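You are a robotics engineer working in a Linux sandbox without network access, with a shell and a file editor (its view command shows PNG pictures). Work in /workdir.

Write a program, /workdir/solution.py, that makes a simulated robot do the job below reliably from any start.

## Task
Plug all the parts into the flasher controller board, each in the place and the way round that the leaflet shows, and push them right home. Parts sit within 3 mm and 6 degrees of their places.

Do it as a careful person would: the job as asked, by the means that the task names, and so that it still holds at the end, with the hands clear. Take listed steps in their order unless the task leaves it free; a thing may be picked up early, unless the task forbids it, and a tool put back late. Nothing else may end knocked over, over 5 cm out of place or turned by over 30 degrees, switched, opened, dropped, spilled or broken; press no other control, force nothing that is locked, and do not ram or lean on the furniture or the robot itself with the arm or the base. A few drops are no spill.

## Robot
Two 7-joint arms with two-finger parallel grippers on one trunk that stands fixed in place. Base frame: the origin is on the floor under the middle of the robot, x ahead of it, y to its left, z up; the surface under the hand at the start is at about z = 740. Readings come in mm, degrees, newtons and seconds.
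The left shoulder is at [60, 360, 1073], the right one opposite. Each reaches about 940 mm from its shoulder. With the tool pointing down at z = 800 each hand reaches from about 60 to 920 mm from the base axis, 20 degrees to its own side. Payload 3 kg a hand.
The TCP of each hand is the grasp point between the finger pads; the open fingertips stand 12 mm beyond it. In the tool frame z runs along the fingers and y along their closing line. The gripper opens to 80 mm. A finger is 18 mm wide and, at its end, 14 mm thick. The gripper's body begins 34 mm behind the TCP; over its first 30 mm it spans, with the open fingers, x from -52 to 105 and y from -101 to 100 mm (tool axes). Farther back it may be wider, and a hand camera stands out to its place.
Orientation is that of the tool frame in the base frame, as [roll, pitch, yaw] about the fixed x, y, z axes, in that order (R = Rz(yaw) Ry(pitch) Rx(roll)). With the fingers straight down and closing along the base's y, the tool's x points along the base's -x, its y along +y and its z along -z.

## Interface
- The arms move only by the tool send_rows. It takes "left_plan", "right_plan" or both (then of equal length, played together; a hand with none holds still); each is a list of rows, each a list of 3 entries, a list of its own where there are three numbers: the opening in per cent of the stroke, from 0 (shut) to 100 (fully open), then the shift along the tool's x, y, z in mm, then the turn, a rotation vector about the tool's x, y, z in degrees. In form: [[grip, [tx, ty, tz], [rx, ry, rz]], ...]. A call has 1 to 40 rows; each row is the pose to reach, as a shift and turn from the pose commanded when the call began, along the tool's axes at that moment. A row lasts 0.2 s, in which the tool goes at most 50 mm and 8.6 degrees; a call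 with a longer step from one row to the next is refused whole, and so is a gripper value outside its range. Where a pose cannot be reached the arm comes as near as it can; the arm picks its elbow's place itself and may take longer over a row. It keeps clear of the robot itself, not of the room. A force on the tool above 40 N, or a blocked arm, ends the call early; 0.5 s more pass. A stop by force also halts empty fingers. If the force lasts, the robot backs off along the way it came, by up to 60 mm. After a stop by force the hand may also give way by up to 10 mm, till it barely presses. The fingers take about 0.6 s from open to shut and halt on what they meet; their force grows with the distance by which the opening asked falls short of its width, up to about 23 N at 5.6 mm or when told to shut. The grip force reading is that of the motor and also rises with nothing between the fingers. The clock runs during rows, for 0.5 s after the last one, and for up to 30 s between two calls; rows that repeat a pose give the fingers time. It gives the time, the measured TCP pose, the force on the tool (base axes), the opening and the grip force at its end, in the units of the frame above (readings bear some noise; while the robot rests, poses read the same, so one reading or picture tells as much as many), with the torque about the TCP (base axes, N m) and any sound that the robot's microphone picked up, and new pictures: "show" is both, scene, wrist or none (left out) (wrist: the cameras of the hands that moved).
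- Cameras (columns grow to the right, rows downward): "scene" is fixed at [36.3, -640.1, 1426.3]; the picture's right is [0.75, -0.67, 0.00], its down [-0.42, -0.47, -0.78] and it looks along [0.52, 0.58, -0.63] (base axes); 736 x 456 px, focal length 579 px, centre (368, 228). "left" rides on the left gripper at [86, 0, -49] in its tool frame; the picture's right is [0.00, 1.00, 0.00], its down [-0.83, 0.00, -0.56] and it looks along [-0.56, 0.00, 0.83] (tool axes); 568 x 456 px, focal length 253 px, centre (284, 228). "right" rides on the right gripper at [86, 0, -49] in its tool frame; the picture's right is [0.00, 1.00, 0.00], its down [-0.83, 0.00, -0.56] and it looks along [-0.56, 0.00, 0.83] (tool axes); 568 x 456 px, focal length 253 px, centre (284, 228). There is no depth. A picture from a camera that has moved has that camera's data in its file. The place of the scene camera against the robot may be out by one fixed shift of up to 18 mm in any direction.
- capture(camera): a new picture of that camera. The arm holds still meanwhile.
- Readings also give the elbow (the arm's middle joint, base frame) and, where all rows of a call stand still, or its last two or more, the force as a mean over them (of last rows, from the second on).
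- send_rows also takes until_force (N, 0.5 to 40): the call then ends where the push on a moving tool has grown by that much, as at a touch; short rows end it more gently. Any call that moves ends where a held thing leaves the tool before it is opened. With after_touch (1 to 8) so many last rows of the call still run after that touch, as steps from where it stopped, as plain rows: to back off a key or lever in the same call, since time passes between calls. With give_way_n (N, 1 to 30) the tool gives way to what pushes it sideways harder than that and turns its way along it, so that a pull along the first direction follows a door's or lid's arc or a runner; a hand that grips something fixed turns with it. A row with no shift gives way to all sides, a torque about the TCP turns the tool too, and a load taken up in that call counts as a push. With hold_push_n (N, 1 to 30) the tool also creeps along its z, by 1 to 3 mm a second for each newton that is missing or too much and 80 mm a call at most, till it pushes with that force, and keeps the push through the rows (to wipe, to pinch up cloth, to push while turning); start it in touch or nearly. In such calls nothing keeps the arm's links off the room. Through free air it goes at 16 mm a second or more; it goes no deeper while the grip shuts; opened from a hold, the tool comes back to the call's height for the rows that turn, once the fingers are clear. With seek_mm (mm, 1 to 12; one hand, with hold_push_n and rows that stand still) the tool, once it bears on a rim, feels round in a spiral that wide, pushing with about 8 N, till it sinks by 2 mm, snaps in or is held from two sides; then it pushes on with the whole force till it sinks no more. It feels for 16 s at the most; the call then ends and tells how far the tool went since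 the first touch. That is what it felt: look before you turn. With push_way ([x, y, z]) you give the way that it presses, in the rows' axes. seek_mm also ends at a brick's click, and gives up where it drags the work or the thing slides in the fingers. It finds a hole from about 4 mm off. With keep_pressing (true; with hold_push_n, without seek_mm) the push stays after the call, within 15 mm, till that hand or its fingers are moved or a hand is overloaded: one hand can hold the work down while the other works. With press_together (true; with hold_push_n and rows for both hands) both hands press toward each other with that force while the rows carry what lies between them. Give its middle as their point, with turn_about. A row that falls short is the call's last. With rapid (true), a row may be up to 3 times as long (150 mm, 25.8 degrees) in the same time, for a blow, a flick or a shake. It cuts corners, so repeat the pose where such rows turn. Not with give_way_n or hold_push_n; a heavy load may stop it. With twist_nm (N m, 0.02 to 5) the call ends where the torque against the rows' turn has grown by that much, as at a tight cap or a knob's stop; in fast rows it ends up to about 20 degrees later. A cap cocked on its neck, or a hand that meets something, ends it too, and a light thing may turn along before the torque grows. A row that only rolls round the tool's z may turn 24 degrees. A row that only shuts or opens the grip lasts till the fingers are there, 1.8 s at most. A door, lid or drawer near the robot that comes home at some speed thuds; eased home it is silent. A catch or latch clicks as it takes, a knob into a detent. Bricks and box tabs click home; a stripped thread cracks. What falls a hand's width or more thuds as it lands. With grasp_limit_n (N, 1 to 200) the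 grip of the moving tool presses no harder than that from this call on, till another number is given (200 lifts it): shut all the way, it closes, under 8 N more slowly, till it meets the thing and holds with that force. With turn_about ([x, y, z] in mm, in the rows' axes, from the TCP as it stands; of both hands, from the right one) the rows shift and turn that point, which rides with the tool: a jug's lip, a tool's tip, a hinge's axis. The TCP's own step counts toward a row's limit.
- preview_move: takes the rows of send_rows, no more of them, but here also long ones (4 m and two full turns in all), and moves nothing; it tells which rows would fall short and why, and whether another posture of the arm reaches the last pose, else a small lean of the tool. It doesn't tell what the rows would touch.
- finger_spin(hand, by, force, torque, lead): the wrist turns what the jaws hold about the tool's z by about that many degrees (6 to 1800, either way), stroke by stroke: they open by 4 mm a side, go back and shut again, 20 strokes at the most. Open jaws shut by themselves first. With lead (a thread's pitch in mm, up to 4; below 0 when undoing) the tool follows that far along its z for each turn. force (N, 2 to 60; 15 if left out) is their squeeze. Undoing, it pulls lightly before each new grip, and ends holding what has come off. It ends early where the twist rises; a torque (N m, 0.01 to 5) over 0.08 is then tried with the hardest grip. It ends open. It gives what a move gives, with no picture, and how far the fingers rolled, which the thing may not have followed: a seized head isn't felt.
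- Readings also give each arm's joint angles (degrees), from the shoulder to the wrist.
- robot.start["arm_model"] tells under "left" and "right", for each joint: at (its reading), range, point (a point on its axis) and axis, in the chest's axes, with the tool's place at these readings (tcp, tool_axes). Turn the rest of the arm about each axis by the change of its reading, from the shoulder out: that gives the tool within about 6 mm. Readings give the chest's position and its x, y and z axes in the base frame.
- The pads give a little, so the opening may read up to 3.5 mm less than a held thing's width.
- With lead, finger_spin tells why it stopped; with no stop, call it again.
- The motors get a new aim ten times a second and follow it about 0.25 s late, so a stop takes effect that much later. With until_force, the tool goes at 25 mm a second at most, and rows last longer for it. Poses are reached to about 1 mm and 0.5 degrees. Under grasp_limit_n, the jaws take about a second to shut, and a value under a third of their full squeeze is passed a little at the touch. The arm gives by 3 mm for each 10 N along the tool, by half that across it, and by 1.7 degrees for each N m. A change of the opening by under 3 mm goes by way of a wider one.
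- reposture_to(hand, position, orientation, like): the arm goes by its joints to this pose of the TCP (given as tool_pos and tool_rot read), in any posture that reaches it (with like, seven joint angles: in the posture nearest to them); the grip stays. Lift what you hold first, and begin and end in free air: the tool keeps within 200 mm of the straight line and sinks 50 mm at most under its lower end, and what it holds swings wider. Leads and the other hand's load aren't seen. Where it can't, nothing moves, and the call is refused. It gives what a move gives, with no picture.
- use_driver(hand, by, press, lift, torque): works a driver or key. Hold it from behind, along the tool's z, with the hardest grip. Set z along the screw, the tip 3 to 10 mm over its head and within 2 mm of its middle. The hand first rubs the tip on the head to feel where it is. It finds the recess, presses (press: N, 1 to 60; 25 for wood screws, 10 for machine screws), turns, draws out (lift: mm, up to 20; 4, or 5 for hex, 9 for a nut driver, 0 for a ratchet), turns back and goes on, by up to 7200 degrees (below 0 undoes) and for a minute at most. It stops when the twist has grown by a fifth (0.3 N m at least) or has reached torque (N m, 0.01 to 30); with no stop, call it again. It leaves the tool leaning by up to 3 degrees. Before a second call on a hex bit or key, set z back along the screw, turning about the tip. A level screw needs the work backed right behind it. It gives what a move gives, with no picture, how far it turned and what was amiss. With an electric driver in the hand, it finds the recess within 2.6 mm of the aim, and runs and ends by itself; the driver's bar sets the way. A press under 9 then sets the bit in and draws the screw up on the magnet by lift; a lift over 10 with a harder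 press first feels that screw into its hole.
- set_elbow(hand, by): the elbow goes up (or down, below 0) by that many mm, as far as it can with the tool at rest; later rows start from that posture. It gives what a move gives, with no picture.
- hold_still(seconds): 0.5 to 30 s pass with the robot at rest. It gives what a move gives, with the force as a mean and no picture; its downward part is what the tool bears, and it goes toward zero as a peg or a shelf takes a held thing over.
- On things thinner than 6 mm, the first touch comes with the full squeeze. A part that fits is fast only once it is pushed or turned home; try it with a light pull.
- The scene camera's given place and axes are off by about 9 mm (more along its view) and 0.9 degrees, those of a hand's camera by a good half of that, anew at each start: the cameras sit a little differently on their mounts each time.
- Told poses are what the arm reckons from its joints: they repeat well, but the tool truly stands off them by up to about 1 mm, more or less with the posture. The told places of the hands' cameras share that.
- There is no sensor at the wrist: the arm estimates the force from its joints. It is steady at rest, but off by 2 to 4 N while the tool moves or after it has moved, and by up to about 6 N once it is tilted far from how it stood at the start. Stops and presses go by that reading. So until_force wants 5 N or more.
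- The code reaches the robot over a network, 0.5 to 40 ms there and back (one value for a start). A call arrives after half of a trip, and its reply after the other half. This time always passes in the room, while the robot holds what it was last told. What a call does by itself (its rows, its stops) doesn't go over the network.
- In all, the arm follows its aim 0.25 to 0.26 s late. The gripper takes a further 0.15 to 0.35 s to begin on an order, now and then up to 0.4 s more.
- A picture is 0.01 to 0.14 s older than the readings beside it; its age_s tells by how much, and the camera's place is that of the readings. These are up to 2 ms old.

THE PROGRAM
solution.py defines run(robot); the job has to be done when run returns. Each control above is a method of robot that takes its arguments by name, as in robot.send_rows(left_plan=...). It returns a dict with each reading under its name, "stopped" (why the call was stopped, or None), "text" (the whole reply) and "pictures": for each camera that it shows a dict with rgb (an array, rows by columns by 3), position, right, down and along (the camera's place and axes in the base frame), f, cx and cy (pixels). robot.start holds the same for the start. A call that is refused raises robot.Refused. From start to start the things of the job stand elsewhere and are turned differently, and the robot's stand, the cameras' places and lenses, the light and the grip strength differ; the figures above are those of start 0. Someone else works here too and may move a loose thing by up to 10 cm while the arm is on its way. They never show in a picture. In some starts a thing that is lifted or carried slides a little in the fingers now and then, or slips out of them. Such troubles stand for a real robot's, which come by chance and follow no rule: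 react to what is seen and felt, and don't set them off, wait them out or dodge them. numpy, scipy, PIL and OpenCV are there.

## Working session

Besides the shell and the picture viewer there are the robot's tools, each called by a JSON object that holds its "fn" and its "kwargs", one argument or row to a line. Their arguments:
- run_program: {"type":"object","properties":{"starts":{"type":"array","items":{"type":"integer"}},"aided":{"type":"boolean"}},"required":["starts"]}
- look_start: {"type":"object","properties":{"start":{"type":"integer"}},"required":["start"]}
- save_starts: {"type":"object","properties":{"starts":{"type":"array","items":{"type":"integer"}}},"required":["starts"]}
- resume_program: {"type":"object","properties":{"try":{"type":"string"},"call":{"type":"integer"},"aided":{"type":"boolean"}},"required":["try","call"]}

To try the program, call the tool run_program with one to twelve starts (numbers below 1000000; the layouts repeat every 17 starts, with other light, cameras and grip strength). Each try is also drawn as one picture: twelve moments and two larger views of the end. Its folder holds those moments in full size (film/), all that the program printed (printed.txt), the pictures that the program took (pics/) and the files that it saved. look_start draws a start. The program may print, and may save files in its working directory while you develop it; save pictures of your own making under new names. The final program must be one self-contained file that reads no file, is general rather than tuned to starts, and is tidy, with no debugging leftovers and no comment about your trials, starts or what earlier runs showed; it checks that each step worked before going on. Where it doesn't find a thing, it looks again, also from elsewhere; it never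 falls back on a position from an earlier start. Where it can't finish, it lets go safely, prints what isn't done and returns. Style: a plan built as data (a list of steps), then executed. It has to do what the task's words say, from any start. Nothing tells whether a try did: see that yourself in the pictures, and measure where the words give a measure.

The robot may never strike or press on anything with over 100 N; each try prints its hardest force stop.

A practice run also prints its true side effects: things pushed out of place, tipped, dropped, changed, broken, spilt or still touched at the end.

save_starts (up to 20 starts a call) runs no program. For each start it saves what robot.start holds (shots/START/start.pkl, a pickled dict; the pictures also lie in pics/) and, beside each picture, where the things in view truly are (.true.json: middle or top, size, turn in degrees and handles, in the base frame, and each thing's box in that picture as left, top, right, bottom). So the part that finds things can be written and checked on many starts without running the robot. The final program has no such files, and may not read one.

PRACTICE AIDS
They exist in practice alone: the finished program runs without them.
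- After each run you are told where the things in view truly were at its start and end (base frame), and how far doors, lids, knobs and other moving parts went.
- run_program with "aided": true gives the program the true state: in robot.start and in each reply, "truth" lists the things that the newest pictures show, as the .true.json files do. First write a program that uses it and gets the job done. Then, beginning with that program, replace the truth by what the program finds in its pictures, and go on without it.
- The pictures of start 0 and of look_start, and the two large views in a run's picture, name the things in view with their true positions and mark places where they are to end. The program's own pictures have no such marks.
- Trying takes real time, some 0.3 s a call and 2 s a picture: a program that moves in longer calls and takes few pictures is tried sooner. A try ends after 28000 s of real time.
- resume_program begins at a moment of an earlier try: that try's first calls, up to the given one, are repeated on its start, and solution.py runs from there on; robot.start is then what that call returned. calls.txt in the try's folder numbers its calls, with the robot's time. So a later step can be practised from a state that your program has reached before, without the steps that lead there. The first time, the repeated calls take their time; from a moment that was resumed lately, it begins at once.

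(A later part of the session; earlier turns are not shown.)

{"fn": "run_program", "kwargs": {
  "starts": [0,1,2,3,4,5,6,7,8],
  "aided": true
}}

```text
start 0: the program ran to its end; ended at 34 s after 30 calls; force stops 0; side effects: none; picture: runs/006_start0/film.png
truly, at the start (base frame, mm): relay middle [655.0, 32.0, 758.0], turned -9.0 degrees; red fuse middle [629.0, 158.0, 742.0], turned -106.0 degrees; green terminal plug middle [438.0, 79.0, 751.0], turned 8.0 degrees; relay middle [650.0, 120.0, 758.0], turned -25.0 degrees; yellow fuse middle [409.0, -195.0, 742.0], turned 132.0 degrees; green terminal plug middle [660.0, -4.0, 751.0], turned -106.0 degrees; relay middle [341.0, -45.0, 758.0], turned 172.0 degrees; blue fuse middle [410.0, -74.0, 742.0], turned -133.0 degrees; green terminal plug middle [637.0, -299.0, 751.0], turned 164.0 degrees; orange terminal plug middle [417.0, -383.0, 751.0], turned 106.0 degrees; timer card middle [573.0, -306.0, 769.0], turned -87.0 degrees; buzzer middle [415.0, -147.0, 752.0], turned -47.0 degrees; black knob middle [410.0, 41.0, 749.0], turned -94.0 degrees; parts holder middle [533.0, 132.0, 748.0], turned -90.0 degrees; parts holder middle [531.0, -285.0, 748.0], turned -87.0 degrees; leaflet middle [829.0, -45.0, 873.0], turned -91.0 degrees
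truly, at the end (base frame, mm): relay middle [655.0, 32.0, 758.0], turned -9.0 degrees; red fuse middle [629.0, 158.0, 742.0], turned -106.0 degrees; green terminal plug middle [438.0, 79.0, 751.0], turned 8.0 degrees; relay middle [650.0, 120.0, 758.0], turned -25.0 degrees; yellow fuse middle [409.0, -195.0, 742.0], turned 132.0 degrees; green terminal plug middle [660.0, -4.0, 751.0], turned -106.0 degrees; relay middle [341.0, -45.0, 758.0], turned 172.0 degrees; blue fuse middle [410.0, -74.0, 742.0], turned -133.0 degrees; green terminal plug middle [637.0, -299.0, 751.0], turned 164.0 degrees; orange terminal plug middle [417.0, -383.0, 751.0], turned 106.0 degrees; timer card middle [573.0, -306.0, 769.0], turned -87.0 degrees; buzzer middle [415.0, -147.0, 752.0], turned -47.0 degrees; black knob middle [410.0, 41.0, 749.0], turned -94.0 degrees; blue lead middle [373.0, -562.0, 742.0]; yellow lead middle [473.0, -563.0, 742.0]; blue plug middle [395.0, -684.0, 746.0], turned 100.0 degrees
532.0 -76.5
right t 4.3 err [-1.  -0.1 -0.2] [-0.2  0.1  0. ] F [0.8, -0.4, -0.1] w 80.0 q [-11.1, -27.0, -18.5, 147.9, -10.0, 58.2, -22.4]
left t 6.3 err [ 0.6  0.8 -1.1] [-0.  -0.1 -0.3] F [-0.6, -1.6, 0.5] w 80.0 q [8.6, 11.0, 7.6, 124.8, 7.7, 77.1, 12.2]
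left t 7.8 err [-0.2  0.4  0.3] [ 0.2 -0.1  0.1] F [-0.1, -0.8, -0.3] w 80.0 q [8.8, 17.5, 5.7, 112.8, 1.1, 61.3, 13.9]
left t 9.6 err [ 0.5 -0.1 -0.1] [-0.   0.2  0.1] F [-0.8, -0.4, 0.5] w 80.0 q [18.1, 26.6, 10.2, 99.5, 1.2, 65.1, 27.2]
left t 11.1 err [-0.8  0.2 -0.2] [ 0.2 -0.2 -0.3] F [0.7, -1.2, -1.0] w 80.0 q [17.3, 20.8, 14.8, 111.5, 12.2, 77.9, 26.6]
left t 12.9 err [1.  0.  0.4] [-0.1  0.2  0.2] F [0.5, -2.1, -0.4] w 80.0 q [27.9, 34.3, 16.7, 95.6, 8.4, 69.9, 39.4]
left t 15.6 err [0.  0.4 0.2] [-0.1 -0.2 -0.1] F [-1.8, -1.1, -0.4] w 80.0 q [24.1, 28.8, 19.1, 108.6, -15.2, 54.3, -8.3]
left t 19.6 err [-0.6 -0.2  0.2] [-0.1  0.3  0.1] F [1.2, -0.6, -0.3] w 80.0 q [-15.6, -26.3, -14.2, 147.8, -7.4, 58.3, -24.3]
right t 21.6 err [-0.1 -0.7 -0.5] [-0.2  0.2 -0.1] F [0.0, -1.8, 3.1] w 80.0 q [1.9, 8.1, -2.7, 128.6, -0.2, 77.5, -0.6]
right t 23.2 err [0.4 0.2 0. ] [ 0.1  0.2 -0.2] F [-1.5, -0.2, 1.5] w 80.0 q [1.7, 15.0, -2.5, 116.4, 0.7, 60.8, -0.9]
right t 24.9 err [-0.5 -0.2 -0.1] [ 0.2 -0.2  0.2] F [-1.6, -0.2, 1.5] w 80.0 q [10.5, 17.3, 3.6, 113.2, 2.1, 61.0, 12.6]
right t 26.6 err [-0.1  0.6  0.5] [ 0.  -0.1  0.1] F [0.1, -1.9, 1.4] w 80.0 q [10.9, 11.2, 6.0, 124.3, 8.5, 77.4, 12.8]
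right t 28.2 err [ 0.7 -0.6 -0.5] [-0.1  0.2  0. ] F [-2.0, -0.4, 2.7] w 80.0 q [18.5, 18.3, 11.0, 119.6, 9.5, 64.9, 23.9]
right t 30.8 err [-0.2 -0.3  0.1] [-0.4 -0.  -0.2] F [-1.6, 0.0, 2.2] w 80.0 q [16.0, 15.5, 13.2, 128.7, -12.5, 45.7, -21.4]
right t 34.3 err [-0.4 -1.5 -2.6] [0.3 0.  0. ] F [-1.8, 1.0, 0.6] w 80.0 q [-15.4, -26.0, -14.8, 148.0, -7.3, 57.7, -24.8]

start 1: the program ran to its end; ended at 34 s after 30 calls; force stops 0; side effects: none; picture: runs/006_start1/film.png
truly, at the start (base frame, mm): relay middle [536.0, 144.0, 758.0], turned 13.0 degrees; red fuse middle [815.0, 203.0, 742.0], turned -3.0 degrees; green terminal plug middle [518.0, 274.0, 751.0], turned -13.0 degrees; relay middle [782.0, -22.0, 758.0], turned -133.0 degrees; yellow fuse middle [686.0, -141.0, 742.0], turned -167.0 degrees; green terminal plug middle [769.0, 185.0, 751.0], turned -62.0 degrees; relay middle [564.0, -295.0, 758.0], turned -110.0 degrees; blue fuse middle [838.0, 84.0, 742.0], turned -100.0 degrees; green terminal plug middle [832.0, -60.0, 751.0], turned 100.0 degrees; orange terminal plug middle [667.0, -230.0, 760.0], turned 95.0 degrees; timer card middle [709.0, -226.0, 769.0], turned -85.0 degrees; buzzer middle [489.0, 8.0, 752.0], turned 72.0 degrees; black knob middle [786.0, -193.0, 749.0], turned -72.0 degrees; parts holder middle [665.0, -207.0, 748.0], turned -85.0 degrees; yellow lead middle [623.0, -463.0, 742.0]; blue lead middle [523.0, -462.0, 742.0]
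truly, at the end (base frame, mm): relay middle [536.0, 144.0, 758.0], turned 13.0 degrees; red fuse middle [815.0, 203.0, 742.0], turned -3.0 degrees; relay middle [782.0, -22.0, 758.0], turned -133.0 degrees; yellow fuse middle [686.0, -141.0, 742.0], turned -167.0 degrees; green terminal plug middle [769.0, 185.0, 751.0], turned -62.0 degrees; relay middle [564.0, -295.0, 758.0], turned -110.0 degrees; blue fuse middle [838.0, 84.0, 742.0], turned -100.0 degrees; green terminal plug middle [832.0, -60.0, 751.0], turned 100.0 degrees; orange terminal plug middle [667.0, -230.0, 760.0], turned 95.0 degrees; timer card middle [709.0, -226.0, 769.0], turned -85.0 degrees; buzzer middle [489.0, 8.0, 752.0], turned 72.0 degrees; black knob middle [786.0, -193.0, 749.0], turned -72.0 degrees; blue plug middle [501.0, -584.0, 746.0], turned 97.0 degrees; blue plug middle [545.0, -584.0, 746.0], turned 100.0 degrees; blue lead middle [523.0, -462.0, 742.0]; yellow plug middle [601.0, -584.0, 746.0], turned 103.0 degrees
674.0 12.5
right t 4.2 err [ 0.5 -0.1  0.4] [0.1 0.  0. ] F [-1.1, -1.0, 0.5] w 80.1 q [-10.7, -26.8, -18.8, 147.7, -9.7, 58.3, -22.5]
left t 5.9 err [ 0.3  0.3 -0.4] [ 0.1  0.3 -0.1] F [0.9, 0.4, -0.7] w 80.1 q [8.2, 30.7, -3.8, 94.1, 4.2, 89.5, 2.9]
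left t 7.4 err [-0.8 -0.5  0.5] [ 0.2 -0.2 -0.2] F [0.6, 1.4, -1.1] w 80.1 q [7.6, 39.8, -4.1, 76.9, 3.4, 75.2, 2.8]
left t 9.1 err [0.8 0.3 0.7] [-0.1  0.   0. ] F [0.5, 2.2, 1.6] w 80.1 q [16.3, 46.7, -0.8, 64.9, 4.0, 79.9, 14.6]
left t 10.6 err [-0.4 -0.8  0.7] [ 0.  -0.1  0.2] F [0.3, 1.2, -1.3] w 80.1 q [16.3, 36.1, 2.4, 85.3, 8.9, 91.1, 16.4]
left t 12.1 err [ 0.7 -0.2 -0.4] [-0.2  0.3 -0.1] F [0.1, 0.2, -1.4] w 80.1 q [25.3, 46.1, 5.2, 73.0, 8.6, 83.3, 26.8]
left t 14.6 err [-0.5  0.7  0.7] [-0.2 -0.1 -0.1] F [1.1, -1.0, -1.0] w 80.1 q [22.4, 37.8, 7.1, 91.5, -11.1, 59.8, -25.5]
left t 18.5 err [-1.5 -1.2  1.6] [ 0.  -0.1 -0. ] F [-0.2, -0.6, -0.9] w 80.1 q [-11.0, -27.4, -18.6, 148.0, -9.8, 58.5, -22.4]
right t 21.3 err [-0.9 -0.1 -1.4] [-0.3 -0.1  0.1] F [-0.4, -0.1, -0.2] w 80.1 q [6.9, 30.8, 0.3, 94.1, 3.5, 88.9, 6.1]
right t 22.9 err [ 0.6 -0.1 -0.3] [-0.   0.4  0.1] F [1.2, 0.1, -0.6] w 80.1 q [6.8, 41.0, -0.5, 74.7, 1.7, 76.6, 5.7]
right t 24.5 err [ 0.2 -0.2  0.7] [0.3 0.  0. ] F [-0.1, -0.2, 1.7] w 80.1 q [16.1, 48.6, 2.5, 61.7, 2.1, 81.0, 17.3]
right t 26.0 err [ 0.4 -0.1 -0.7] [-0.  -0.4 -0.2] F [1.0, -0.5, -0.7] w 80.1 q [15.6, 37.6, 5.8, 83.1, 8.1, 91.0, 19.2]
right t 27.6 err [-0.   0.9 -0.2] [-0.2  0.3  0.1] F [-1.0, 1.0, 0.7] w 80.1 q [24.2, 46.8, 7.6, 71.9, 6.9, 83.7, 28.4]
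right t 30.1 err [-0.3 -0.6  0.8] [-0.  -0.2  0. ] F [-0.2, 0.4, 0.6] w 80.1 q [21.1, 40.3, 11.3, 87.6, -14.0, 62.0, -22.0]
right t 34.0 err [-0.6 -0.2 -1.5] [ 0.1  0.1 -0.3] F [-1.3, -0.7, 0.8] w 80.1 q [-14.6, -26.3, -15.3, 148.0, -7.9, 57.9, -23.9]

start 2: the program ran to its end; ended at 35 s after 30 calls; force stops 0; side effects: none; picture: runs/006_start2/film.png
truly, at the start (base frame, mm): relay middle [673.0, 93.0, 758.0], turned -74.0 degrees; red fuse middle [490.0, 374.0, 742.0], turned 179.0 degrees; green terminal plug middle [425.0, 281.0, 751.0], turned -39.0 degrees; relay middle [422.0, 44.0, 758.0], turned -85.0 degrees; yellow fuse middle [352.0, 8.0, 742.0], turned 38.0 degrees; green terminal plug middle [646.0, 217.0, 751.0], turned -79.0 degrees; relay middle [343.0, 137.0, 758.0], turned -111.0 degrees; blue fuse middle [649.0, 404.0, 742.0], turned 63.0 degrees; green terminal plug middle [568.0, -15.0, 751.0], turned -80.0 degrees; orange terminal plug middle [649.0, -193.0, 751.0], turned 3.0 degrees; timer card middle [575.0, -122.0, 769.0], turned -90.0 degrees; buzzer middle [643.0, 146.0, 752.0], turned -156.0 degrees; black knob middle [647.0, -28.0, 749.0], turned -58.0 degrees; parts holder middle [532.0, 316.0, 748.0], turned -87.0 degrees; parts holder middle [534.0, -99.0, 748.0], turned -90.0 degrees; yellow lead middle [473.0, -363.0, 742.0]
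truly, at the end (base frame, mm): relay middle [673.0, 93.0, 758.0], turned -74.0 degrees; red fuse middle [490.0, 374.0, 742.0], turned 179.0 degrees; green terminal plug middle [425.0, 281.0, 751.0], turned -39.0 degrees; relay middle [422.0, 44.0, 758.0], turned -85.0 degrees; yellow fuse middle [352.0, 8.0, 742.0], turned 38.0 degrees; green terminal plug middle [646.0, 217.0, 751.0], turned -79.0 degrees; relay middle [343.0, 137.0, 758.0], turned -111.0 degrees; blue fuse middle [649.0, 404.0, 742.0], turned 63.0 degrees; green terminal plug middle [568.0, -15.0, 751.0], turned -80.0 degrees; orange terminal plug middle [649.0, -193.0, 751.0], turned 3.0 degrees; timer card middle [575.0, -122.0, 769.0], turned -90.0 degrees; buzzer middle [643.0, 146.0, 752.0], turned -156.0 degrees; black knob middle [647.0, -28.0, 749.0], turned -58.0 degrees; blue plug middle [395.0, -484.0, 746.0], turned 100.0 degrees; blue plug middle [351.0, -484.0, 746.0], turned 97.0 degrees; yellow plug middle [451.0, -484.0, 746.0], turned 103.0 degrees
533.0 108.5
right t 4.2 err [ 0.6 -0.3  0.2] [ 0.3 -0.1  0.4] F [-2.3, 0.7, 0.7] w 80.0 q [-11.9, -26.6, -17.8, 147.7, -8.9, 58.2, -23.6]
left t 6.3 err [-0.3  0.5  0. ] [-0.2  0.1 -0.4] F [0.4, 1.2, -0.8] w 80.0 q [-2.1, 8.3, -2.2, 128.2, -2.3, 77.5, -3.6]
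left t 7.9 err [1.  0.  0.8] [0.1 0.  0.1] F [0.3, 0.3, -1.3] w 80.0 q [-2.1, 15.2, -1.8, 115.9, -0.5, 60.8, -3.5]
left t 9.5 err [-0.4  0.2 -0.4] [0.1 0.  0.1] F [0.1, 1.4, -1.5] w 80.0 q [6.9, 16.6, 4.3, 114.2, 1.1, 61.0, 10.5]
left t 11.1 err [ 0.2  0.  -0.4] [ 0.  -0.   0.1] F [0.9, 0.2, -1.4] w 80.0 q [7.2, 10.2, 6.3, 125.8, 6.7, 77.3, 10.3]
left t 12.7 err [ 0.2 -0.7 -0. ] [ 0.  -0.2  0.1] F [-1.4, 1.2, -2.0] w 80.0 q [16.1, 17.4, 12.4, 121.0, 8.8, 64.3, 23.4]
left t 15.3 err [0.  1.  0.7] [-0.   0.2 -0.2] F [-1.1, -0.1, -1.6] w 80.0 q [12.0, 13.5, 13.8, 131.8, -12.5, 44.3, -24.9]
left t 18.5 err [-0.3  0.   0. ] [ 0.2 -0.1 -0.1] F [0.4, -0.4, -1.7] w 80.0 q [-17.2, -26.3, -12.6, 148.1, -6.7, 57.6, -25.1]
right t 21.6 err [ 1.6 -0.8 -0.7] [-0.  -0.3 -0.1] F [-1.4, 0.8, -1.5] w 80.0 q [9.9, 12.7, 9.5, 122.6, 9.0, 77.1, 15.3]
right t 23.2 err [ 0.2 -0.6  0.2] [ 0.   0.2 -0.2] F [-2.7, -0.3, 0.9] w 80.0 q [10.4, 19.3, 7.1, 110.2, 1.5, 62.3, 16.7]
right t 24.9 err [ 0.2  0.1 -1.1] [ 0.   0.2 -0.2] F [-1.2, 0.7, -0.4] w 80.0 q [20.0, 29.5, 11.1, 95.1, 0.8, 66.4, 30.0]
right t 26.5 err [ 0.3 -1.2 -0.3] [-0.1 -0.2  0.2] F [-1.6, 1.0, -0.6] w 80.0 q [18.8, 23.7, 16.1, 107.5, 12.5, 78.3, 29.4]
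right t 28.1 err [-1.   1.  -0.2] [ 0.1  0.2 -0. ] F [-0.7, 1.2, 1.1] w 80.0 q [28.7, 35.8, 17.1, 93.3, 7.9, 70.6, 40.4]
right t 30.7 err [ 1.1 -0.6 -0.1] [-0.1 -0.   0.2] F [-1.4, -1.2, -0.2] w 80.0 q [26.3, 32.6, 19.7, 102.4, -15.9, 57.4, -6.4]
right t 34.9 err [-2.7 -0.4 -0.3] [ 0.2 -0.1 -0.2] F [0.3, -0.3, 1.1] w 80.0 q [-15.5, -26.7, -14.7, 148.3, -7.4, 57.9, -24.5]

start 3: the program ran to its end; ended at 36 s after 30 calls; force stops 0; side effects: none; picture: runs/006_start3/film.png
truly, at the start (base frame, mm): relay middle [572.0, 68.0, 748.0], turned 83.0 degrees; red fuse middle [836.0, -46.0, 742.0], turned -16.0 degrees; green terminal plug middle [486.0, 126.0, 751.0], turned 90.0 degrees; relay middle [894.0, 117.0, 758.0], turned -12.0 degrees; yellow fuse middle [808.0, -92.0, 742.0], turned -81.0 degrees; green terminal plug middle [568.0, -24.0, 751.0], turned 160.0 degrees; relay middle [552.0, -80.0, 758.0], turned -96.0 degrees; blue fuse middle [554.0, -134.0, 742.0], turned 62.0 degrees; green terminal plug middle [799.0, -342.0, 751.0], turned 98.0 degrees; orange terminal plug middle [706.0, -408.0, 751.0], turned 75.0 degrees; timer card middle [715.0, -303.0, 769.0], turned -86.0 degrees; buzzer middle [621.0, -409.0, 752.0], turned -123.0 degrees; black knob middle [498.0, -395.0, 749.0], turned -122.0 degrees; parts holder middle [672.0, -283.0, 748.0], turned -86.0 degrees; parts holder middle [683.0, 132.0, 748.0], turned -90.0 degrees; blue lead middle [523.0, -563.0, 742.0]
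truly, at the end (base frame, mm): relay middle [572.0, 68.0, 748.0], turned 83.0 degrees; red fuse middle [836.0, -46.0, 742.0], turned -16.0 degrees; green terminal plug middle [486.0, 126.0, 751.0], turned 90.0 degrees; relay middle [894.0, 117.0, 758.0], turned -12.0 degrees; yellow fuse middle [808.0, -92.0, 742.0], turned -81.0 degrees; green terminal plug middle [568.0, -24.0, 751.0], turned 160.0 degrees; relay middle [552.0, -80.0, 758.0], turned -96.0 degrees; blue fuse middle [554.0, -134.0, 742.0], turned 62.0 degrees; green terminal plug middle [799.0, -342.0, 751.0], turned 98.0 degrees; orange terminal plug middle [706.0, -408.0, 751.0], turned 75.0 degrees; timer card middle [715.0, -303.0, 769.0], turned -86.0 degrees; buzzer middle [621.0, -409.0, 752.0], turned -123.0 degrees; black knob middle [498.0, -395.0, 749.0], turned -122.0 degrees; blue lead middle [523.0, -563.0, 742.0]; blue plug middle [501.0, -684.0, 746.0], turned 97.0 degrees; blue plug middle [545.0, -684.0, 746.0], turned 100.0 degrees
677.5 -75.5
right t 4.6 err [ 0.7 -0.1 -1.5] [0.3 0.1 0.3] F [-1.4, 3.5, 2.2] w 80.0 q [-13.8, -26.1, -15.9, 147.8, -8.0, 58.0, -24.2]
left t 6.3 err [ 0.4  0.5 -0.6] [ 0.1  0.1 -0.2] F [-1.7, -2.5, 3.3] w 80.0 q [13.7, 33.6, -1.8, 89.4, 7.5, 90.6, 9.7]
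left t 7.9 err [-0.   0.4  0.9] [ 0.1  0.  -0. ] F [-0.2, -0.2, 0.0] w 80.0 q [13.4, 43.6, -3.1, 70.1, 4.4, 78.1, 9.5]
left t 10.2 err [0.8 1.2 0.4] [ 0.  -0.1  0.1] F [-1.2, 0.9, 2.6] w 80.0 q [21.9, 58.5, -0.2, 44.2, 4.6, 88.4, 21.3]
left t 12.6 err [-0.4 -1.3 -0.4] [-0.1 -0.1  0.2] F [0.3, -0.7, 2.6] w 80.0 q [21.7, 43.6, 4.1, 73.0, 11.2, 94.5, 23.4]
left t 14.3 err [-0.1 -0.1 -0.3] [-0.1  0.4 -0.1] F [-0.1, -0.5, 0.8] w 80.0 q [31.6, 61.7, 5.8, 45.5, 9.3, 93.9, 34.0]
left t 16.9 err [-0.2 -0.1  0.1] [ 0.3 -0.2 -0.2] F [-0.1, -0.8, 0.5] w 80.0 q [30.7, 47.5, 5.3, 74.3, -9.2, 67.8, -21.3]
left t 21.1 err [-2.4  0.3 -2.2] [-0.2 -0.4  0.3] F [0.0, -1.9, 2.4] w 80.0 q [-6.1, -28.2, -23.7, 148.4, -12.5, 58.1, -20.3]
right t 23.6 err [ 1.1 -0.5  1.6] [-0.2 -0.1 -0.2] F [-0.2, 0.4, 1.6] w 80.0 q [0.4, 30.5, -1.1, 94.0, 0.1, 89.4, -0.5]
right t 25.1 err [-0.  -0.2  0. ] [ 0.5 -0.1 -0.1] F [-1.5, 0.7, 0.3] w 80.0 q [0.0, 40.2, -0.8, 76.1, 0.9, 75.6, -0.9]
right t 26.9 err [-0.4 -0.1 -0.6] [-0.2 -0.1  0.1] F [-1.0, 0.2, 1.1] w 80.0 q [9.9, 43.5, 2.1, 70.5, 0.7, 77.6, 11.2]
right t 28.5 err [-0.2  0.3  0.7] [ 0.  -0.1 -0. ] F [0.9, -0.2, 1.1] w 80.0 q [9.5, 33.6, 4.4, 89.3, 5.3, 90.2, 12.4]
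right t 30.0 err [ 0.3  0.4 -0.3] [-0.3  0.1 -0.2] F [-1.2, 0.1, 1.2] w 80.0 q [17.6, 39.2, 7.1, 84.9, 5.5, 79.3, 22.1]
right t 32.6 err [-0.3 -0.7 -0. ] [0.4 0.  0.4] F [-0.7, 1.1, 0.8] w 80.0 q [13.2, 34.1, 11.6, 98.6, -14.6, 56.6, -28.2]
right t 36.2 err [-1.1  1.4  0.6] [ 0.1 -0.1 -0.3] F [0.1, 2.1, 0.5] w 80.0 q [-17.3, -26.5, -12.5, 148.2, -6.4, 57.9, -24.9]

start 4: the program ran to its end; ended at 35 s after 30 calls; force stops 0; side effects: none; picture: runs/006_start4/film.png
truly, at the start (base frame, mm): relay middle [736.0, 175.0, 758.0], turned 56.0 degrees; red fuse middle [420.0, 192.0, 742.0], turned 5.0 degrees; green terminal plug middle [593.0, 362.0, 760.0], turned -89.0 degrees; relay middle [723.0, 357.0, 758.0], turned -176.0 degrees; yellow fuse middle [432.0, -52.0, 742.0], turned 60.0 degrees; green terminal plug middle [637.0, 317.0, 760.0], turned 1.0 degrees; relay middle [480.0, 137.0, 748.0], turned 91.0 degrees; blue fuse middle [454.0, 346.0, 742.0], turned 94.0 degrees; green terminal plug middle [717.0, -84.0, 751.0], turned -131.0 degrees; orange terminal plug middle [456.0, -118.0, 751.0], turned -170.0 degrees; timer card middle [656.0, -132.0, 769.0], turned -87.0 degrees; buzzer middle [715.0, 3.0, 752.0], turned 162.0 degrees; black knob middle [405.0, 77.0, 749.0], turned 93.0 degrees; parts holder middle [614.0, -111.0, 748.0], turned -87.0 degrees; parts holder middle [593.0, 339.0, 748.0], turned -89.0 degrees; leaflet middle [893.0, 43.0, 873.0], turned -83.0 degrees
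truly, at the end (base frame, mm): relay middle [736.0, 175.0, 758.0], turned 56.0 degrees; red fuse middle [420.0, 192.0, 742.0], turned 5.0 degrees; green terminal plug middle [593.0, 362.0, 760.0], turned -89.0 degrees; relay middle [723.0, 357.0, 758.0], turned -176.0 degrees; yellow fuse middle [432.0, -52.0, 742.0], turned 60.0 degrees; green terminal plug middle [637.0, 317.0, 760.0], turned 1.0 degrees; relay middle [480.0, 137.0, 748.0], turned 91.0 degrees; blue fuse middle [454.0, 346.0, 742.0], turned 94.0 degrees; green terminal plug middle [717.0, -84.0, 751.0], turned -131.0 degrees; orange terminal plug middle [456.0, -118.0, 751.0], turned -170.0 degrees; timer card middle [656.0, -132.0, 769.0], turned -87.0 degrees; buzzer middle [715.0, 3.0, 752.0], turned 162.0 degrees; black knob middle [405.0, 77.0, 749.0], turned 93.0 degrees; blue plug middle [401.0, -484.0, 746.0], turned 97.0 degrees; blue plug middle [445.0, -484.0, 746.0], turned 100.0 degrees; yellow plug middle [501.0, -484.0, 746.0], turned 103.0 degrees
603.5 114.0
right t 4.3 err [0.  0.2 1.4] [-0.1  0.2 -0.2] F [-1.2, 0.6, 0.0] w 79.9 q [-9.8, -27.1, -19.6, 147.6, -10.5, 58.7, -21.7]
left t 6.5 err [-1.1  0.5  0. ] [-0.1  0.2 -0.1] F [-0.8, 2.0, 0.4] w 79.9 q [-4.0, 18.8, -0.3, 113.0, -2.3, 82.4, -3.5]
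left t 8.0 err [ 0.5 -0.1 -0.1] [-0.1  0.2  0.3] F [1.2, 0.4, -0.2] w 79.9 q [-4.0, 26.7, 0.1, 98.4, -0.7, 67.1, -3.2]
left t 9.6 err [-0.9 -0.1 -0.1] [ 0.3 -0.1 -0.1] F [0.3, 0.8, 0.1] w 79.9 q [5.5, 27.6, 4.5, 97.2, -0.4, 67.1, 9.8]
left t 11.1 err [ 0.1  0.8 -0.2] [-0.1 -0.4  0.1] F [-0.4, 2.2, 0.2] w 79.9 q [5.2, 20.1, 6.4, 111.0, 4.4, 81.9, 9.9]
left t 12.8 err [-0.8 -1.  -0.4] [-0.2  0.3 -0.1] F [-0.6, 0.9, 1.0] w 79.9 q [14.3, 26.6, 11.2, 106.5, 6.0, 70.5, 22.0]
left t 15.4 err [0.3 0.4 0.3] [0.3 0.2 0.1] F [1.4, 0.8, 0.8] w 79.9 q [9.3, 22.2, 13.7, 118.4, -15.1, 49.2, -26.8]
left t 18.5 err [ 1.1  1.3 -1. ] [-0.4  0.  -0.4] F [1.6, 1.0, 0.3] w 79.9 q [-19.1, -25.5, -11.1, 147.6, -5.2, 57.7, -26.8]
right t 21.5 err [-2.3  0.6 -0.1] [-0.2  0.1  0.3] F [-0.3, -0.4, -1.6] w 79.9 q [12.3, 22.8, 5.9, 107.1, 7.6, 83.0, 14.9]
right t 23.0 err [ 1.1 -0.3  1.1] [ 0.3 -0.2  0. ] F [-2.1, -1.0, 1.4] w 79.9 q [12.7, 30.6, 3.5, 92.2, 1.8, 68.6, 15.0]
right t 24.7 err [-0.2 -0.1 -0.6] [-0.1  0.  -0.1] F [-0.4, -1.1, -0.6] w 79.9 q [22.5, 41.8, 6.5, 74.0, 1.3, 75.1, 27.3]
right t 26.3 err [ 0.   0.3 -0.1] [ 0.  -0.   0.1] F [-1.3, -0.4, -2.0] w 79.9 q [21.0, 34.2, 11.4, 89.9, 10.9, 85.9, 28.5]
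right t 27.8 err [ 0.3 -0.2  0.6] [-0.1  0.2  0. ] F [-1.8, -0.1, -0.6] w 79.9 q [30.7, 46.5, 12.1, 73.5, 7.3, 80.2, 38.0]
right t 30.6 err [-0.2  0.  -0.1] [-0.1 -0.3 -0.2] F [0.7, 0.8, 0.1] w 79.9 q [28.5, 41.2, 14.9, 86.8, -14.9, 63.3, -11.2]
right t 34.9 err [ 0.9 -1.4 -2.3] [ 0.4 -0.  -0. ] F [-2.1, 0.0, -2.0] w 79.9 q [-13.5, -26.0, -16.4, 147.7, -8.1, 57.8, -24.1]

start 5: the program ran to its end; ended at 34 s after 30 calls; force stops 0; side effects: none; picture: runs/006_start5/film.png
truly, at the start (base frame, mm): relay middle [464.0, 98.0, 758.0], turned 25.0 degrees; red fuse middle [405.0, 89.0, 742.0], turned 163.0 degrees; green terminal plug middle [745.0, 285.0, 751.0], turned -47.0 degrees; relay middle [675.0, 166.0, 758.0], turned 171.0 degrees; yellow fuse middle [581.0, -127.0, 742.0], turned 72.0 degrees; green terminal plug middle [728.0, 47.0, 751.0], turned -81.0 degrees; relay middle [422.0, 31.0, 758.0], turned -52.0 degrees; blue fuse middle [419.0, 276.0, 742.0], turned 124.0 degrees; green terminal plug middle [712.0, -56.0, 751.0], turned 31.0 degrees; orange terminal plug middle [682.0, -223.0, 751.0], turned 84.0 degrees; timer card middle [625.0, -215.0, 769.0], turned -90.0 degrees; buzzer middle [423.0, -85.0, 752.0], turned 89.0 degrees; black knob middle [636.0, -310.0, 749.0], turned 18.0 degrees; parts holder middle [583.0, 232.0, 748.0], turned -90.0 degrees; parts holder middle [583.0, -192.0, 748.0], turned -90.0 degrees; yellow lead middle [523.0, -463.0, 742.0]
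truly, at the end (base frame, mm): relay middle [464.0, 98.0, 758.0], turned 25.0 degrees; red fuse middle [405.0, 89.0, 742.0], turned 163.0 degrees; relay middle [675.0, 166.0, 758.0], turned 171.0 degrees; yellow fuse middle [581.0, -127.0, 742.0], turned 72.0 degrees; green terminal plug middle [728.0, 47.0, 751.0], turned -81.0 degrees; relay middle [422.0, 31.0, 758.0], turned -52.0 degrees; green terminal plug middle [712.0, -56.0, 751.0], turned 31.0 degrees; orange terminal plug middle [682.0, -223.0, 751.0], turned 84.0 degrees; timer card middle [625.0, -215.0, 769.0], turned -90.0 degrees; buzzer middle [423.0, -85.0, 752.0], turned 89.0 degrees; black knob middle [636.0, -310.0, 749.0], turned 18.0 degrees; blue plug middle [401.0, -584.0, 746.0], turned 97.0 degrees; blue plug middle [445.0, -584.0, 746.0], turned 100.0 degrees; yellow plug middle [501.0, -584.0, 746.0], turned 103.0 degrees; blue lead middle [423.0, -462.0, 742.0]; yellow plug middle [545.0, -584.0, 746.0], turned 93.0 degrees
583.0 20.0
right t 4.3 err [ 1.  -0.2 -0.2] [ 0.   0.1 -0.1] F [1.8, -0.4, 0.8] w 80.0 q [-13.8, -26.3, -15.9, 147.7, -8.2, 58.0, -23.7]
left t 6.2 err [ 0.3 -0.7  0. ] [-0.4  0.   0.2] F [0.0, -0.7, 0.3] w 80.0 q [8.6, 15.8, -3.8, 117.3, 4.1, 80.8, 2.8]
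left t 7.7 err [-0.  -0.1  0.4] [0.3 0.  0.1] F [0.5, -0.6, -0.3] w 80.0 q [8.3, 23.2, -4.1, 104.0, 2.5, 64.9, 3.2]
left t 9.4 err [-0.3  0.2 -0.1] [-0.  -0.1 -0.3] F [1.1, -1.0, -0.4] w 80.0 q [16.8, 27.8, 0.8, 96.8, 3.4, 66.7, 15.7]
left t 10.9 err [-0.3 -0.2  0. ] [ 0.  -0.   0.3] F [0.4, -0.4, -0.4] w 80.0 q [16.6, 21.1, 4.0, 109.7, 10.3, 81.5, 16.7]
left t 12.4 err [-0.3 -0.7 -0.1] [ 0.1 -0.  -0.1] F [0.0, 0.3, -0.1] w 80.0 q [25.7, 30.5, 8.1, 99.9, 9.7, 71.3, 28.5]
left t 14.9 err [0.5 0.3 0.2] [-0.3 -0.1 -0.2] F [0.3, -0.6, -1.5] w 80.0 q [21.1, 25.4, 11.0, 112.9, -12.0, 51.4, -20.4]
left t 18.5 err [-2.1 -0.5  1.7] [0.3 0.2 0.3] F [0.6, -0.8, 0.5] w 80.0 q [-10.9, -27.5, -18.6, 148.0, -10.4, 58.7, -21.7]
right t 21.1 err [-0.4  0.3  0.3] [-0.1 -0.1  0.1] F [-0.1, 0.4, 0.6] w 80.0 q [4.2, 16.5, 5.2, 116.5, 3.9, 80.7, 7.8]
right t 22.6 err [ 0.2 -0.4  0.4] [ 0.1  0.3 -0. ] F [0.1, 1.1, 2.0] w 80.0 q [4.6, 24.1, 3.9, 102.6, 0.2, 65.5, 8.2]
right t 24.3 err [-0.3  0.3 -0.2] [ 0.2 -0.3 -0. ] F [1.0, 0.3, -0.3] w 80.0 q [14.1, 30.2, 8.0, 93.3, 0.4, 67.6, 21.2]
right t 25.8 err [0.1 0.  0.9] [ 0.  -0.1  0.2] F [0.2, -0.9, 0.6] w 80.0 q [13.3, 23.8, 11.7, 106.2, 9.1, 81.7, 21.3]
right t 27.3 err [ 0.1  0.3 -1.1] [-0.2  0.1  0.1] F [-0.8, -0.1, 0.8] w 80.0 q [22.3, 33.0, 13.9, 97.0, 7.0, 71.7, 32.0]
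right t 29.9 err [-0.1 -0.9  0.5] [-0.2  0.  -0.1] F [-0.8, 0.3, 0.2] w 80.0 q [19.2, 29.4, 17.0, 107.2, -15.5, 54.8, -15.0]
right t 33.6 err [-0.7 -1.  -3. ] [ 0.4  0.3 -0.1] F [0.6, 1.1, 0.9] w 80.0 q [-17.0, -25.7, -13.1, 147.9, -6.5, 57.9, -25.2]

start 6: the program ran to its end; ended at 34 s after 30 calls; force stops 0; side effects: none; picture: runs/006_start6/film.png
truly, at the start (base frame, mm): relay middle [383.0, 105.0, 758.0], turned -31.0 degrees; red fuse middle [637.0, 237.0, 742.0], turned -79.0 degrees; green terminal plug middle [375.0, 303.0, 751.0], turned -158.0 degrees; relay middle [669.0, 184.0, 758.0], turned 143.0 degrees; yellow fuse middle [535.0, -193.0, 742.0], turned 16.0 degrees; green terminal plug middle [551.0, 262.0, 751.0], turned 139.0 degrees; relay middle [667.0, 75.0, 758.0], turned -17.0 degrees; blue fuse middle [405.0, 57.0, 742.0], turned 85.0 degrees; green terminal plug middle [430.0, -24.0, 751.0], turned 95.0 degrees; orange terminal plug middle [664.0, -204.0, 751.0], turned -124.0 degrees; timer card middle [575.0, -115.0, 769.0], turned -90.0 degrees; buzzer middle [664.0, 22.0, 752.0], turned -10.0 degrees; black knob middle [340.0, 60.0, 749.0], turned 4.0 degrees; parts holder middle [533.0, 332.0, 748.0], turned -90.0 degrees; parts holder middle [533.0, -92.0, 748.0], turned -90.0 degrees; leaflet middle [819.0, 52.0, 873.0], turned -91.0 degrees
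truly, at the end (base frame, mm): relay middle [383.0, 105.0, 758.0], turned -31.0 degrees; red fuse middle [637.0, 237.0, 742.0], turned -79.0 degrees; green terminal plug middle [375.0, 303.0, 751.0], turned -158.0 degrees; relay middle [669.0, 184.0, 758.0], turned 143.0 degrees; yellow fuse middle [535.0, -193.0, 742.0], turned 16.0 degrees; green terminal plug middle [551.0, 262.0, 751.0], turned 139.0 degrees; relay middle [667.0, 75.0, 758.0], turned -17.0 degrees; blue fuse middle [405.0, 57.0, 742.0], turned 85.0 degrees; green terminal plug middle [430.0, -24.0, 751.0], turned 95.0 degrees; timer card middle [575.0, -115.0, 769.0], turned -90.0 degrees; buzzer middle [664.0, 22.0, 752.0], turned -10.0 degrees; black knob middle [340.0, 60.0, 749.0], turned 4.0 degrees; blue plug middle [395.0, -484.0, 746.0], turned 100.0 degrees; blue plug middle [351.0, -484.0, 746.0], turned 97.0 degrees; yellow plug middle [451.0, -484.0, 746.0], turned 103.0 degrees; yellow plug middle [495.0, -484.0, 746.0], turned 93.0 degrees
533.0 120.0
right t 4.2 err [-0.3  1.1 -1.4] [ 0.3 -0.2  0.1] F [-0.8, -1.4, -1.2] w 80.2 q [-12.5, -26.8, -17.2, 148.2, -8.7, 57.8, -23.4]
left t 6.3 err [ 0.2 -0.2  0.1] [ 0.1  0.  -0.1] F [-2.7, 1.3, 0.5] w 80.2 q [-2.5, 8.4, -3.1, 128.1, -2.8, 77.4, -4.2]
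left t 7.8 err [ 0.5 -1.1 -0.8] [-0.3  0.5 -0. ] F [-0.9, 1.1, -0.2] w 80.2 q [-2.5, 15.7, -2.5, 115.5, -0.2, 61.3, -4.9]
left t 9.6 err [-1.   0.2  0.1] [ 0.1 -0.4 -0. ] F [-1.1, 2.1, 0.0] w 80.2 q [6.5, 15.9, 3.5, 115.1, 1.1, 60.4, 9.3]
left t 11.1 err [0.6 0.5 0.1] [-0.2 -0.1  0.1] F [-1.3, 0.1, 1.1] w 80.2 q [6.8, 9.8, 5.3, 126.3, 6.3, 77.3, 9.0]
left t 12.7 err [-0.4  0.  -0.7] [ 0.3  0.3 -0. ] F [-1.0, 1.9, 0.7] w 80.2 q [15.7, 16.8, 11.7, 121.8, 8.7, 64.6, 22.4]
left t 15.2 err [-0.1  0.4  0.3] [-0.1 -0.  -0.2] F [-0.6, 0.2, 0.8] w 80.2 q [11.6, 12.8, 13.0, 132.9, -12.6, 43.4, -25.9]
left t 18.4 err [-1.1 -0.8 -0.6] [ 0.1  0.1 -0. ] F [-1.1, 0.9, 1.1] w 80.2 q [-16.9, -26.3, -12.9, 148.1, -6.9, 57.9, -24.9]
right t 21.3 err [ 1.3 -0.5 -0.4] [-0.1 -0.2 -0.1] F [0.9, 1.2, 0.7] w 80.2 q [10.1, 13.2, 10.6, 121.8, 9.3, 77.2, 16.5]
right t 22.9 err [ 0.5 -0.8 -0.2] [ 0.   0.2 -0.2] F [0.0, 0.6, -0.5] w 80.2 q [10.6, 19.9, 8.0, 109.4, 1.2, 62.5, 17.9]
right t 24.4 err [-0.3  0.4 -0.5] [-0.1  0.2 -0.2] F [-1.2, 0.0, 2.9] w 80.2 q [20.5, 30.4, 11.7, 93.6, 0.3, 66.9, 31.2]
right t 26.0 err [ 0.1 -1.   0.4] [ 0.1 -0.2  0.2] F [0.6, 2.1, 0.7] w 80.2 q [19.0, 24.7, 16.9, 106.0, 12.4, 78.5, 30.4]
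right t 27.6 err [-0.8  0.4 -0.6] [-0.1  0.2  0.2] F [0.0, 2.8, 0.8] w 80.2 q [29.3, 37.4, 17.5, 90.9, 7.3, 71.5, 41.4]
right t 30.1 err [0.1 0.  0.6] [ 0.2 -0.3 -0.1] F [0.3, -1.6, 1.2] w 80.2 q [27.0, 33.7, 20.1, 100.7, -16.3, 57.9, -5.1]
right t 34.3 err [-0.3 -0.1  0.4] [-0.1  0.2 -0.1] F [0.5, -0.6, 1.6] w 80.2 q [-15.6, -26.3, -14.2, 147.8, -7.6, 58.2, -24.2]

start 7: the program ran to its end; ended at 32 s after 30 calls; force stops 0; side effects: none; picture: runs/006_start7/film.png
truly, at the start (base frame, mm): relay middle [599.0, -86.0, 758.0], turned -101.0 degrees; red fuse middle [563.0, 77.0, 742.0], turned -90.0 degrees; green terminal plug middle [625.0, 162.0, 748.0], turned -31.0 degrees; relay middle [843.0, 149.0, 758.0], turned -32.0 degrees; yellow fuse middle [595.0, -17.0, 742.0], turned 134.0 degrees; green terminal plug middle [782.0, 60.0, 751.0], turned 144.0 degrees; relay middle [592.0, -243.0, 758.0], turned -96.0 degrees; blue fuse middle [631.0, -186.0, 742.0], turned 145.0 degrees; green terminal plug middle [873.0, -323.0, 751.0], turned -8.0 degrees; orange terminal plug middle [705.0, -404.0, 751.0], turned -117.0 degrees; timer card middle [793.0, -333.0, 769.0], turned -92.0 degrees; buzzer middle [646.0, -244.0, 752.0], turned 61.0 degrees; black knob middle [820.0, -421.0, 749.0], turned -175.0 degrees; parts holder middle [733.0, 132.0, 748.0], turned -90.0 degrees; parts holder middle [752.0, -308.0, 748.0], turned -92.0 degrees; blue lead middle [573.0, -562.0, 742.0]
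truly, at the end (base frame, mm): relay middle [599.0, -86.0, 758.0], turned -101.0 degrees; red fuse middle [563.0, 77.0, 742.0], turned -90.0 degrees; green terminal plug middle [625.0, 162.0, 748.0], turned -31.0 degrees; relay middle [843.0, 149.0, 758.0], turned -32.0 degrees; yellow fuse middle [595.0, -17.0, 742.0], turned 134.0 degrees; green terminal plug middle [782.0, 60.0, 751.0], turned 144.0 degrees; relay middle [592.0, -243.0, 758.0], turned -96.0 degrees; blue fuse middle [631.0, -186.0, 742.0], turned 145.0 degrees; green terminal plug middle [873.0, -323.0, 751.0], turned -8.0 degrees; orange terminal plug middle [705.0, -404.0, 751.0], turned -117.0 degrees; timer card middle [793.0, -333.0, 769.0], turned -92.0 degrees; buzzer middle [646.0, -244.0, 752.0], turned 61.0 degrees; black knob middle [820.0, -421.0, 749.0], turned -175.0 degrees; blue lead middle [573.0, -562.0, 742.0]; blue plug middle [551.0, -684.0, 746.0], turned 97.0 degrees; blue plug middle [595.0, -684.0, 746.0], turned 100.0 degrees
742.5 -88.0
right t 4.4 err [-2.1  0.7  0.2] [ 0.1  0.3 -0.2] F [2.3, 0.2, -0.6] w 79.9 q [-12.6, -26.9, -17.1, 148.0, -9.0, 58.5, -22.9]
left t 6.3 err [-0.4  0.9 -0.5] [0.2 0.4 0.2] F [0.5, -0.1, 1.9] w 79.9 q [11.0, 48.0, 1.5, 64.8, 5.9, 100.9, 12.0]
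left t 7.8 err [-36.1   0.4  -3.2] [-0.2  5.4 -0. ] F [0.1, 1.8, 1.0] w 79.9 q [11.1, 69.0, 0.7, 25.1, 3.0, 102.9, 11.6]
left t 8.6 err [-36.5 146.2  -3.7] [-0.2  5.3 -0. ] F [0.2, 1.2, 0.0] w 79.9 q [11.3, 68.3, 0.8, 26.4, 3.0, 102.1, 11.9]
left t 10.2 err [24.  39.4  2.5] [ 0.  -4.5  0.2] F [0.6, 1.3, 0.0] w 79.9 q [18.9, 69.9, 4.8, 25.0, 6.5, 112.7, 22.8]
left t 10.9 err [  8.4 168.1  32.5] [-0.   4.1  0.2] F [0.8, 0.5, -0.9] w 79.9 q [19.7, 70.6, 4.9, 24.2, 6.7, 112.3, 23.7]
left t 11.9 err [-23.  102.   47.7] [ 8.9 15.5 52.9] F [-0.1, 0.8, 0.7] w 79.9 q [20.6, 69.5, 7.0, 27.0, 2.6, 109.4, 18.1]
left t 16.3 err [-0.3  0.   0.6] [ 0.3 -0.1  0.2] F [0.8, 1.2, 0.5] w 79.9 q [-15.4, -26.6, -14.4, 148.1, -7.8, 57.8, -24.0]
right t 19.0 err [-0.1 -0.8 -1.4] [ 0.   0.4 -0.3] F [0.9, -0.9, -1.3] w 79.9 q [0.7, 44.1, -3.2, 71.7, 1.1, 98.7, -2.2]
right t 20.6 err [-0.2  0.7  1.1] [ 0.2 -0.1  0.3] F [-0.2, 0.4, 0.5] w 79.9 q [-0.5, 65.8, -2.4, 30.7, 2.0, 95.4, -2.0]
right t 21.9 err [ -1.8 -61.7   0.7] [-0.1 -0.6  0.1] F [0.9, 0.1, -0.1] w 79.9 q [5.3, 70.9, -1.0, 21.4, 1.8, 99.1, 4.9]
right t 24.1 err [-0.6 -0.8 -0.6] [ 0.1  0.3 -0.2] F [1.0, -0.3, -1.7] w 79.9 q [8.5, 47.1, 3.5, 66.4, 4.2, 100.2, 11.3]
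right t 25.8 err [ 0.1  0.5 -0.4] [-0.1  0.2  0. ] F [0.5, -1.7, -1.1] w 79.9 q [16.8, 52.2, 5.4, 61.9, 4.4, 89.8, 20.1]
right t 28.3 err [ 0.3 -0.7  0.7] [-0.  -0.1 -0.1] F [2.4, 1.1, 0.3] w 79.9 q [13.2, 43.9, 9.6, 81.3, -14.6, 63.8, -31.8]
right t 32.1 err [-0.7 -0.3 -1.5] [ 0.3 -0.1  0.3] F [0.3, 0.7, -0.6] w 79.9 q [-17.4, -26.1, -12.7, 148.1, -6.2, 57.6, -25.8]

start 8: the program ran to its end; ended at 35 s after 30 calls; force stops 0; side effects: none; picture: runs/006_start8/film.png
truly, at the start (base frame, mm): relay middle [650.0, 250.0, 758.0], turned 135.0 degrees; red fuse middle [420.0, 247.0, 742.0], turned -31.0 degrees; green terminal plug middle [332.0, 335.0, 751.0], turned -109.0 degrees; relay middle [529.0, 395.0, 758.0], turned -42.0 degrees; yellow fuse middle [399.0, -108.0, 742.0], turned 130.0 degrees; green terminal plug middle [534.0, 259.0, 751.0], turned 179.0 degrees; relay middle [368.0, 201.0, 758.0], turned 8.0 degrees; blue fuse middle [655.0, 192.0, 742.0], turned -154.0 degrees; green terminal plug middle [674.0, -61.0, 751.0], turned -101.0 degrees; orange terminal plug middle [571.0, -160.0, 760.0], turned 98.0 degrees; timer card middle [612.0, -154.0, 769.0], turned -82.0 degrees; buzzer middle [421.0, 165.0, 752.0], turned 118.0 degrees; black knob middle [337.0, -16.0, 749.0], turned 175.0 degrees; parts holder middle [568.0, -137.0, 748.0], turned -82.0 degrees; parts holder middle [533.0, 332.0, 748.0], turned -90.0 degrees; yellow lead middle [473.0, -363.0, 742.0]
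truly, at the end (base frame, mm): relay middle [650.0, 250.0, 758.0], turned 135.0 degrees; red fuse middle [420.0, 247.0, 742.0], turned -31.0 degrees; green terminal plug middle [332.0, 335.0, 751.0], turned -109.0 degrees; relay middle [529.0, 395.0, 758.0], turned -42.0 degrees; yellow fuse middle [399.0, -108.0, 742.0], turned 130.0 degrees; green terminal plug middle [534.0, 259.0, 751.0], turned 179.0 degrees; relay middle [368.0, 201.0, 758.0], turned 8.0 degrees; blue fuse middle [655.0, 192.0, 742.0], turned -154.0 degrees; green terminal plug middle [674.0, -61.0, 751.0], turned -101.0 degrees; orange terminal plug middle [571.0, -160.0, 760.0], turned 98.0 degrees; timer card middle [612.0, -154.0, 769.0], turned -82.0 degrees; buzzer middle [421.0, 165.0, 752.0], turned 118.0 degrees; black knob middle [337.0, -16.0, 749.0], turned 175.0 degrees; blue plug middle [395.0, -484.0, 746.0], turned 100.0 degrees; blue plug middle [351.0, -484.0, 746.0], turned 97.0 degrees; yellow plug middle [451.0, -484.0, 746.0], turned 103.0 degrees
550.5 97.5
right t 4.7 err [-0.1  0.4  0.5] [-0.2 -0.2 -0. ] F [-0.8, 0.5, 0.2] w 80.0 q [-0.1, -29.3, -28.8, 147.8, -16.0, 59.2, -17.4]
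left t 6.8 err [-1.3  1.1  0.5] [ 0.   0.5 -0.1] F [0.7, 1.5, 0.9] w 80.0 q [-1.9, 10.8, -1.2, 124.6, -1.6, 79.0, -2.4]
left t 8.3 err [ 0.2 -0.6  0.6] [-0.  -0.2  0. ] F [-0.6, 0.7, 0.0] w 80.0 q [-1.9, 17.6, -0.8, 112.4, -0.3, 61.8, -2.4]
left t 10.0 err [ 0.1  0.  -0.5] [-0.  -0.2  0. ] F [0.0, 1.1, -1.0] w 80.0 q [7.2, 19.6, 4.8, 109.7, 0.9, 62.3, 11.4]
left t 11.5 err [ 0.4 -0.3  1.1] [0.2 0.1 0.1] F [0.7, 0.8, 0.0] w 80.0 q [7.4, 13.1, 6.9, 121.4, 6.6, 78.8, 11.5]
left t 13.2 err [-0.7 -0.3 -0.1] [-0.2  0.3  0.1] F [0.0, 0.8, 0.9] w 80.0 q [16.2, 20.5, 12.5, 116.3, 8.4, 66.1, 24.0]
left t 15.7 err [ 0.3 -0.   0.3] [ 0.1  0.  -0.2] F [-0.2, 1.2, -1.7] w 80.0 q [12.1, 16.5, 14.2, 127.4, -13.5, 45.9, -24.0]
left t 18.8 err [-1.7  0.  -1.3] [ 0.  -0.4  0.1] F [-0.7, -0.5, -1.3] w 80.0 q [-17.5, -26.5, -12.6, 148.5, -6.5, 57.3, -25.3]
right t 21.7 err [ 0.7 -0.3 -0.5] [-0.  0.  0.] F [-0.5, 0.4, 0.3] w 80.0 q [20.9, 14.5, -3.5, 119.5, 10.6, 79.1, 12.1]
right t 23.2 err [ 0.1 -0.4 -0.3] [-0.2  0.2 -0.1] F [0.6, 0.2, -0.3] w 80.0 q [20.2, 21.5, -5.0, 106.8, 5.4, 63.7, 12.5]
right t 24.9 err [-0.3  0.  -0.1] [ 0.4 -0.1 -0.1] F [1.0, 2.3, -0.4] w 80.0 q [29.6, 30.5, -2.1, 92.6, 7.5, 67.5, 24.2]
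right t 26.4 err [ 0.2 -0.2  0.4] [-0.2 -0.1  0.1] F [-0.8, 1.5, -0.5] w 80.0 q [29.2, 24.5, 2.7, 104.7, 16.1, 80.9, 25.1]
right t 27.9 err [-0.1  0.3 -0.7] [-0.3  0.1  0. ] F [-0.6, 0.9, -0.9] w 80.0 q [36.8, 36.0, 5.2, 91.0, 13.7, 73.1, 35.3]
right t 30.4 err [-0.1 -0.2  0.2] [0.1 0.  0.1] F [1.3, 0.4, -1.2] w 80.0 q [36.3, 31.8, 6.6, 101.6, -7.7, 56.5, -13.2]
right t 34.7 err [-2.4 -0.1 -0.3] [ 0.1 -0.  -0.3] F [-1.3, 2.1, -0.2] w 80.0 q [-3.4, -28.7, -25.9, 147.9, -14.1, 59.1, -18.9]
```

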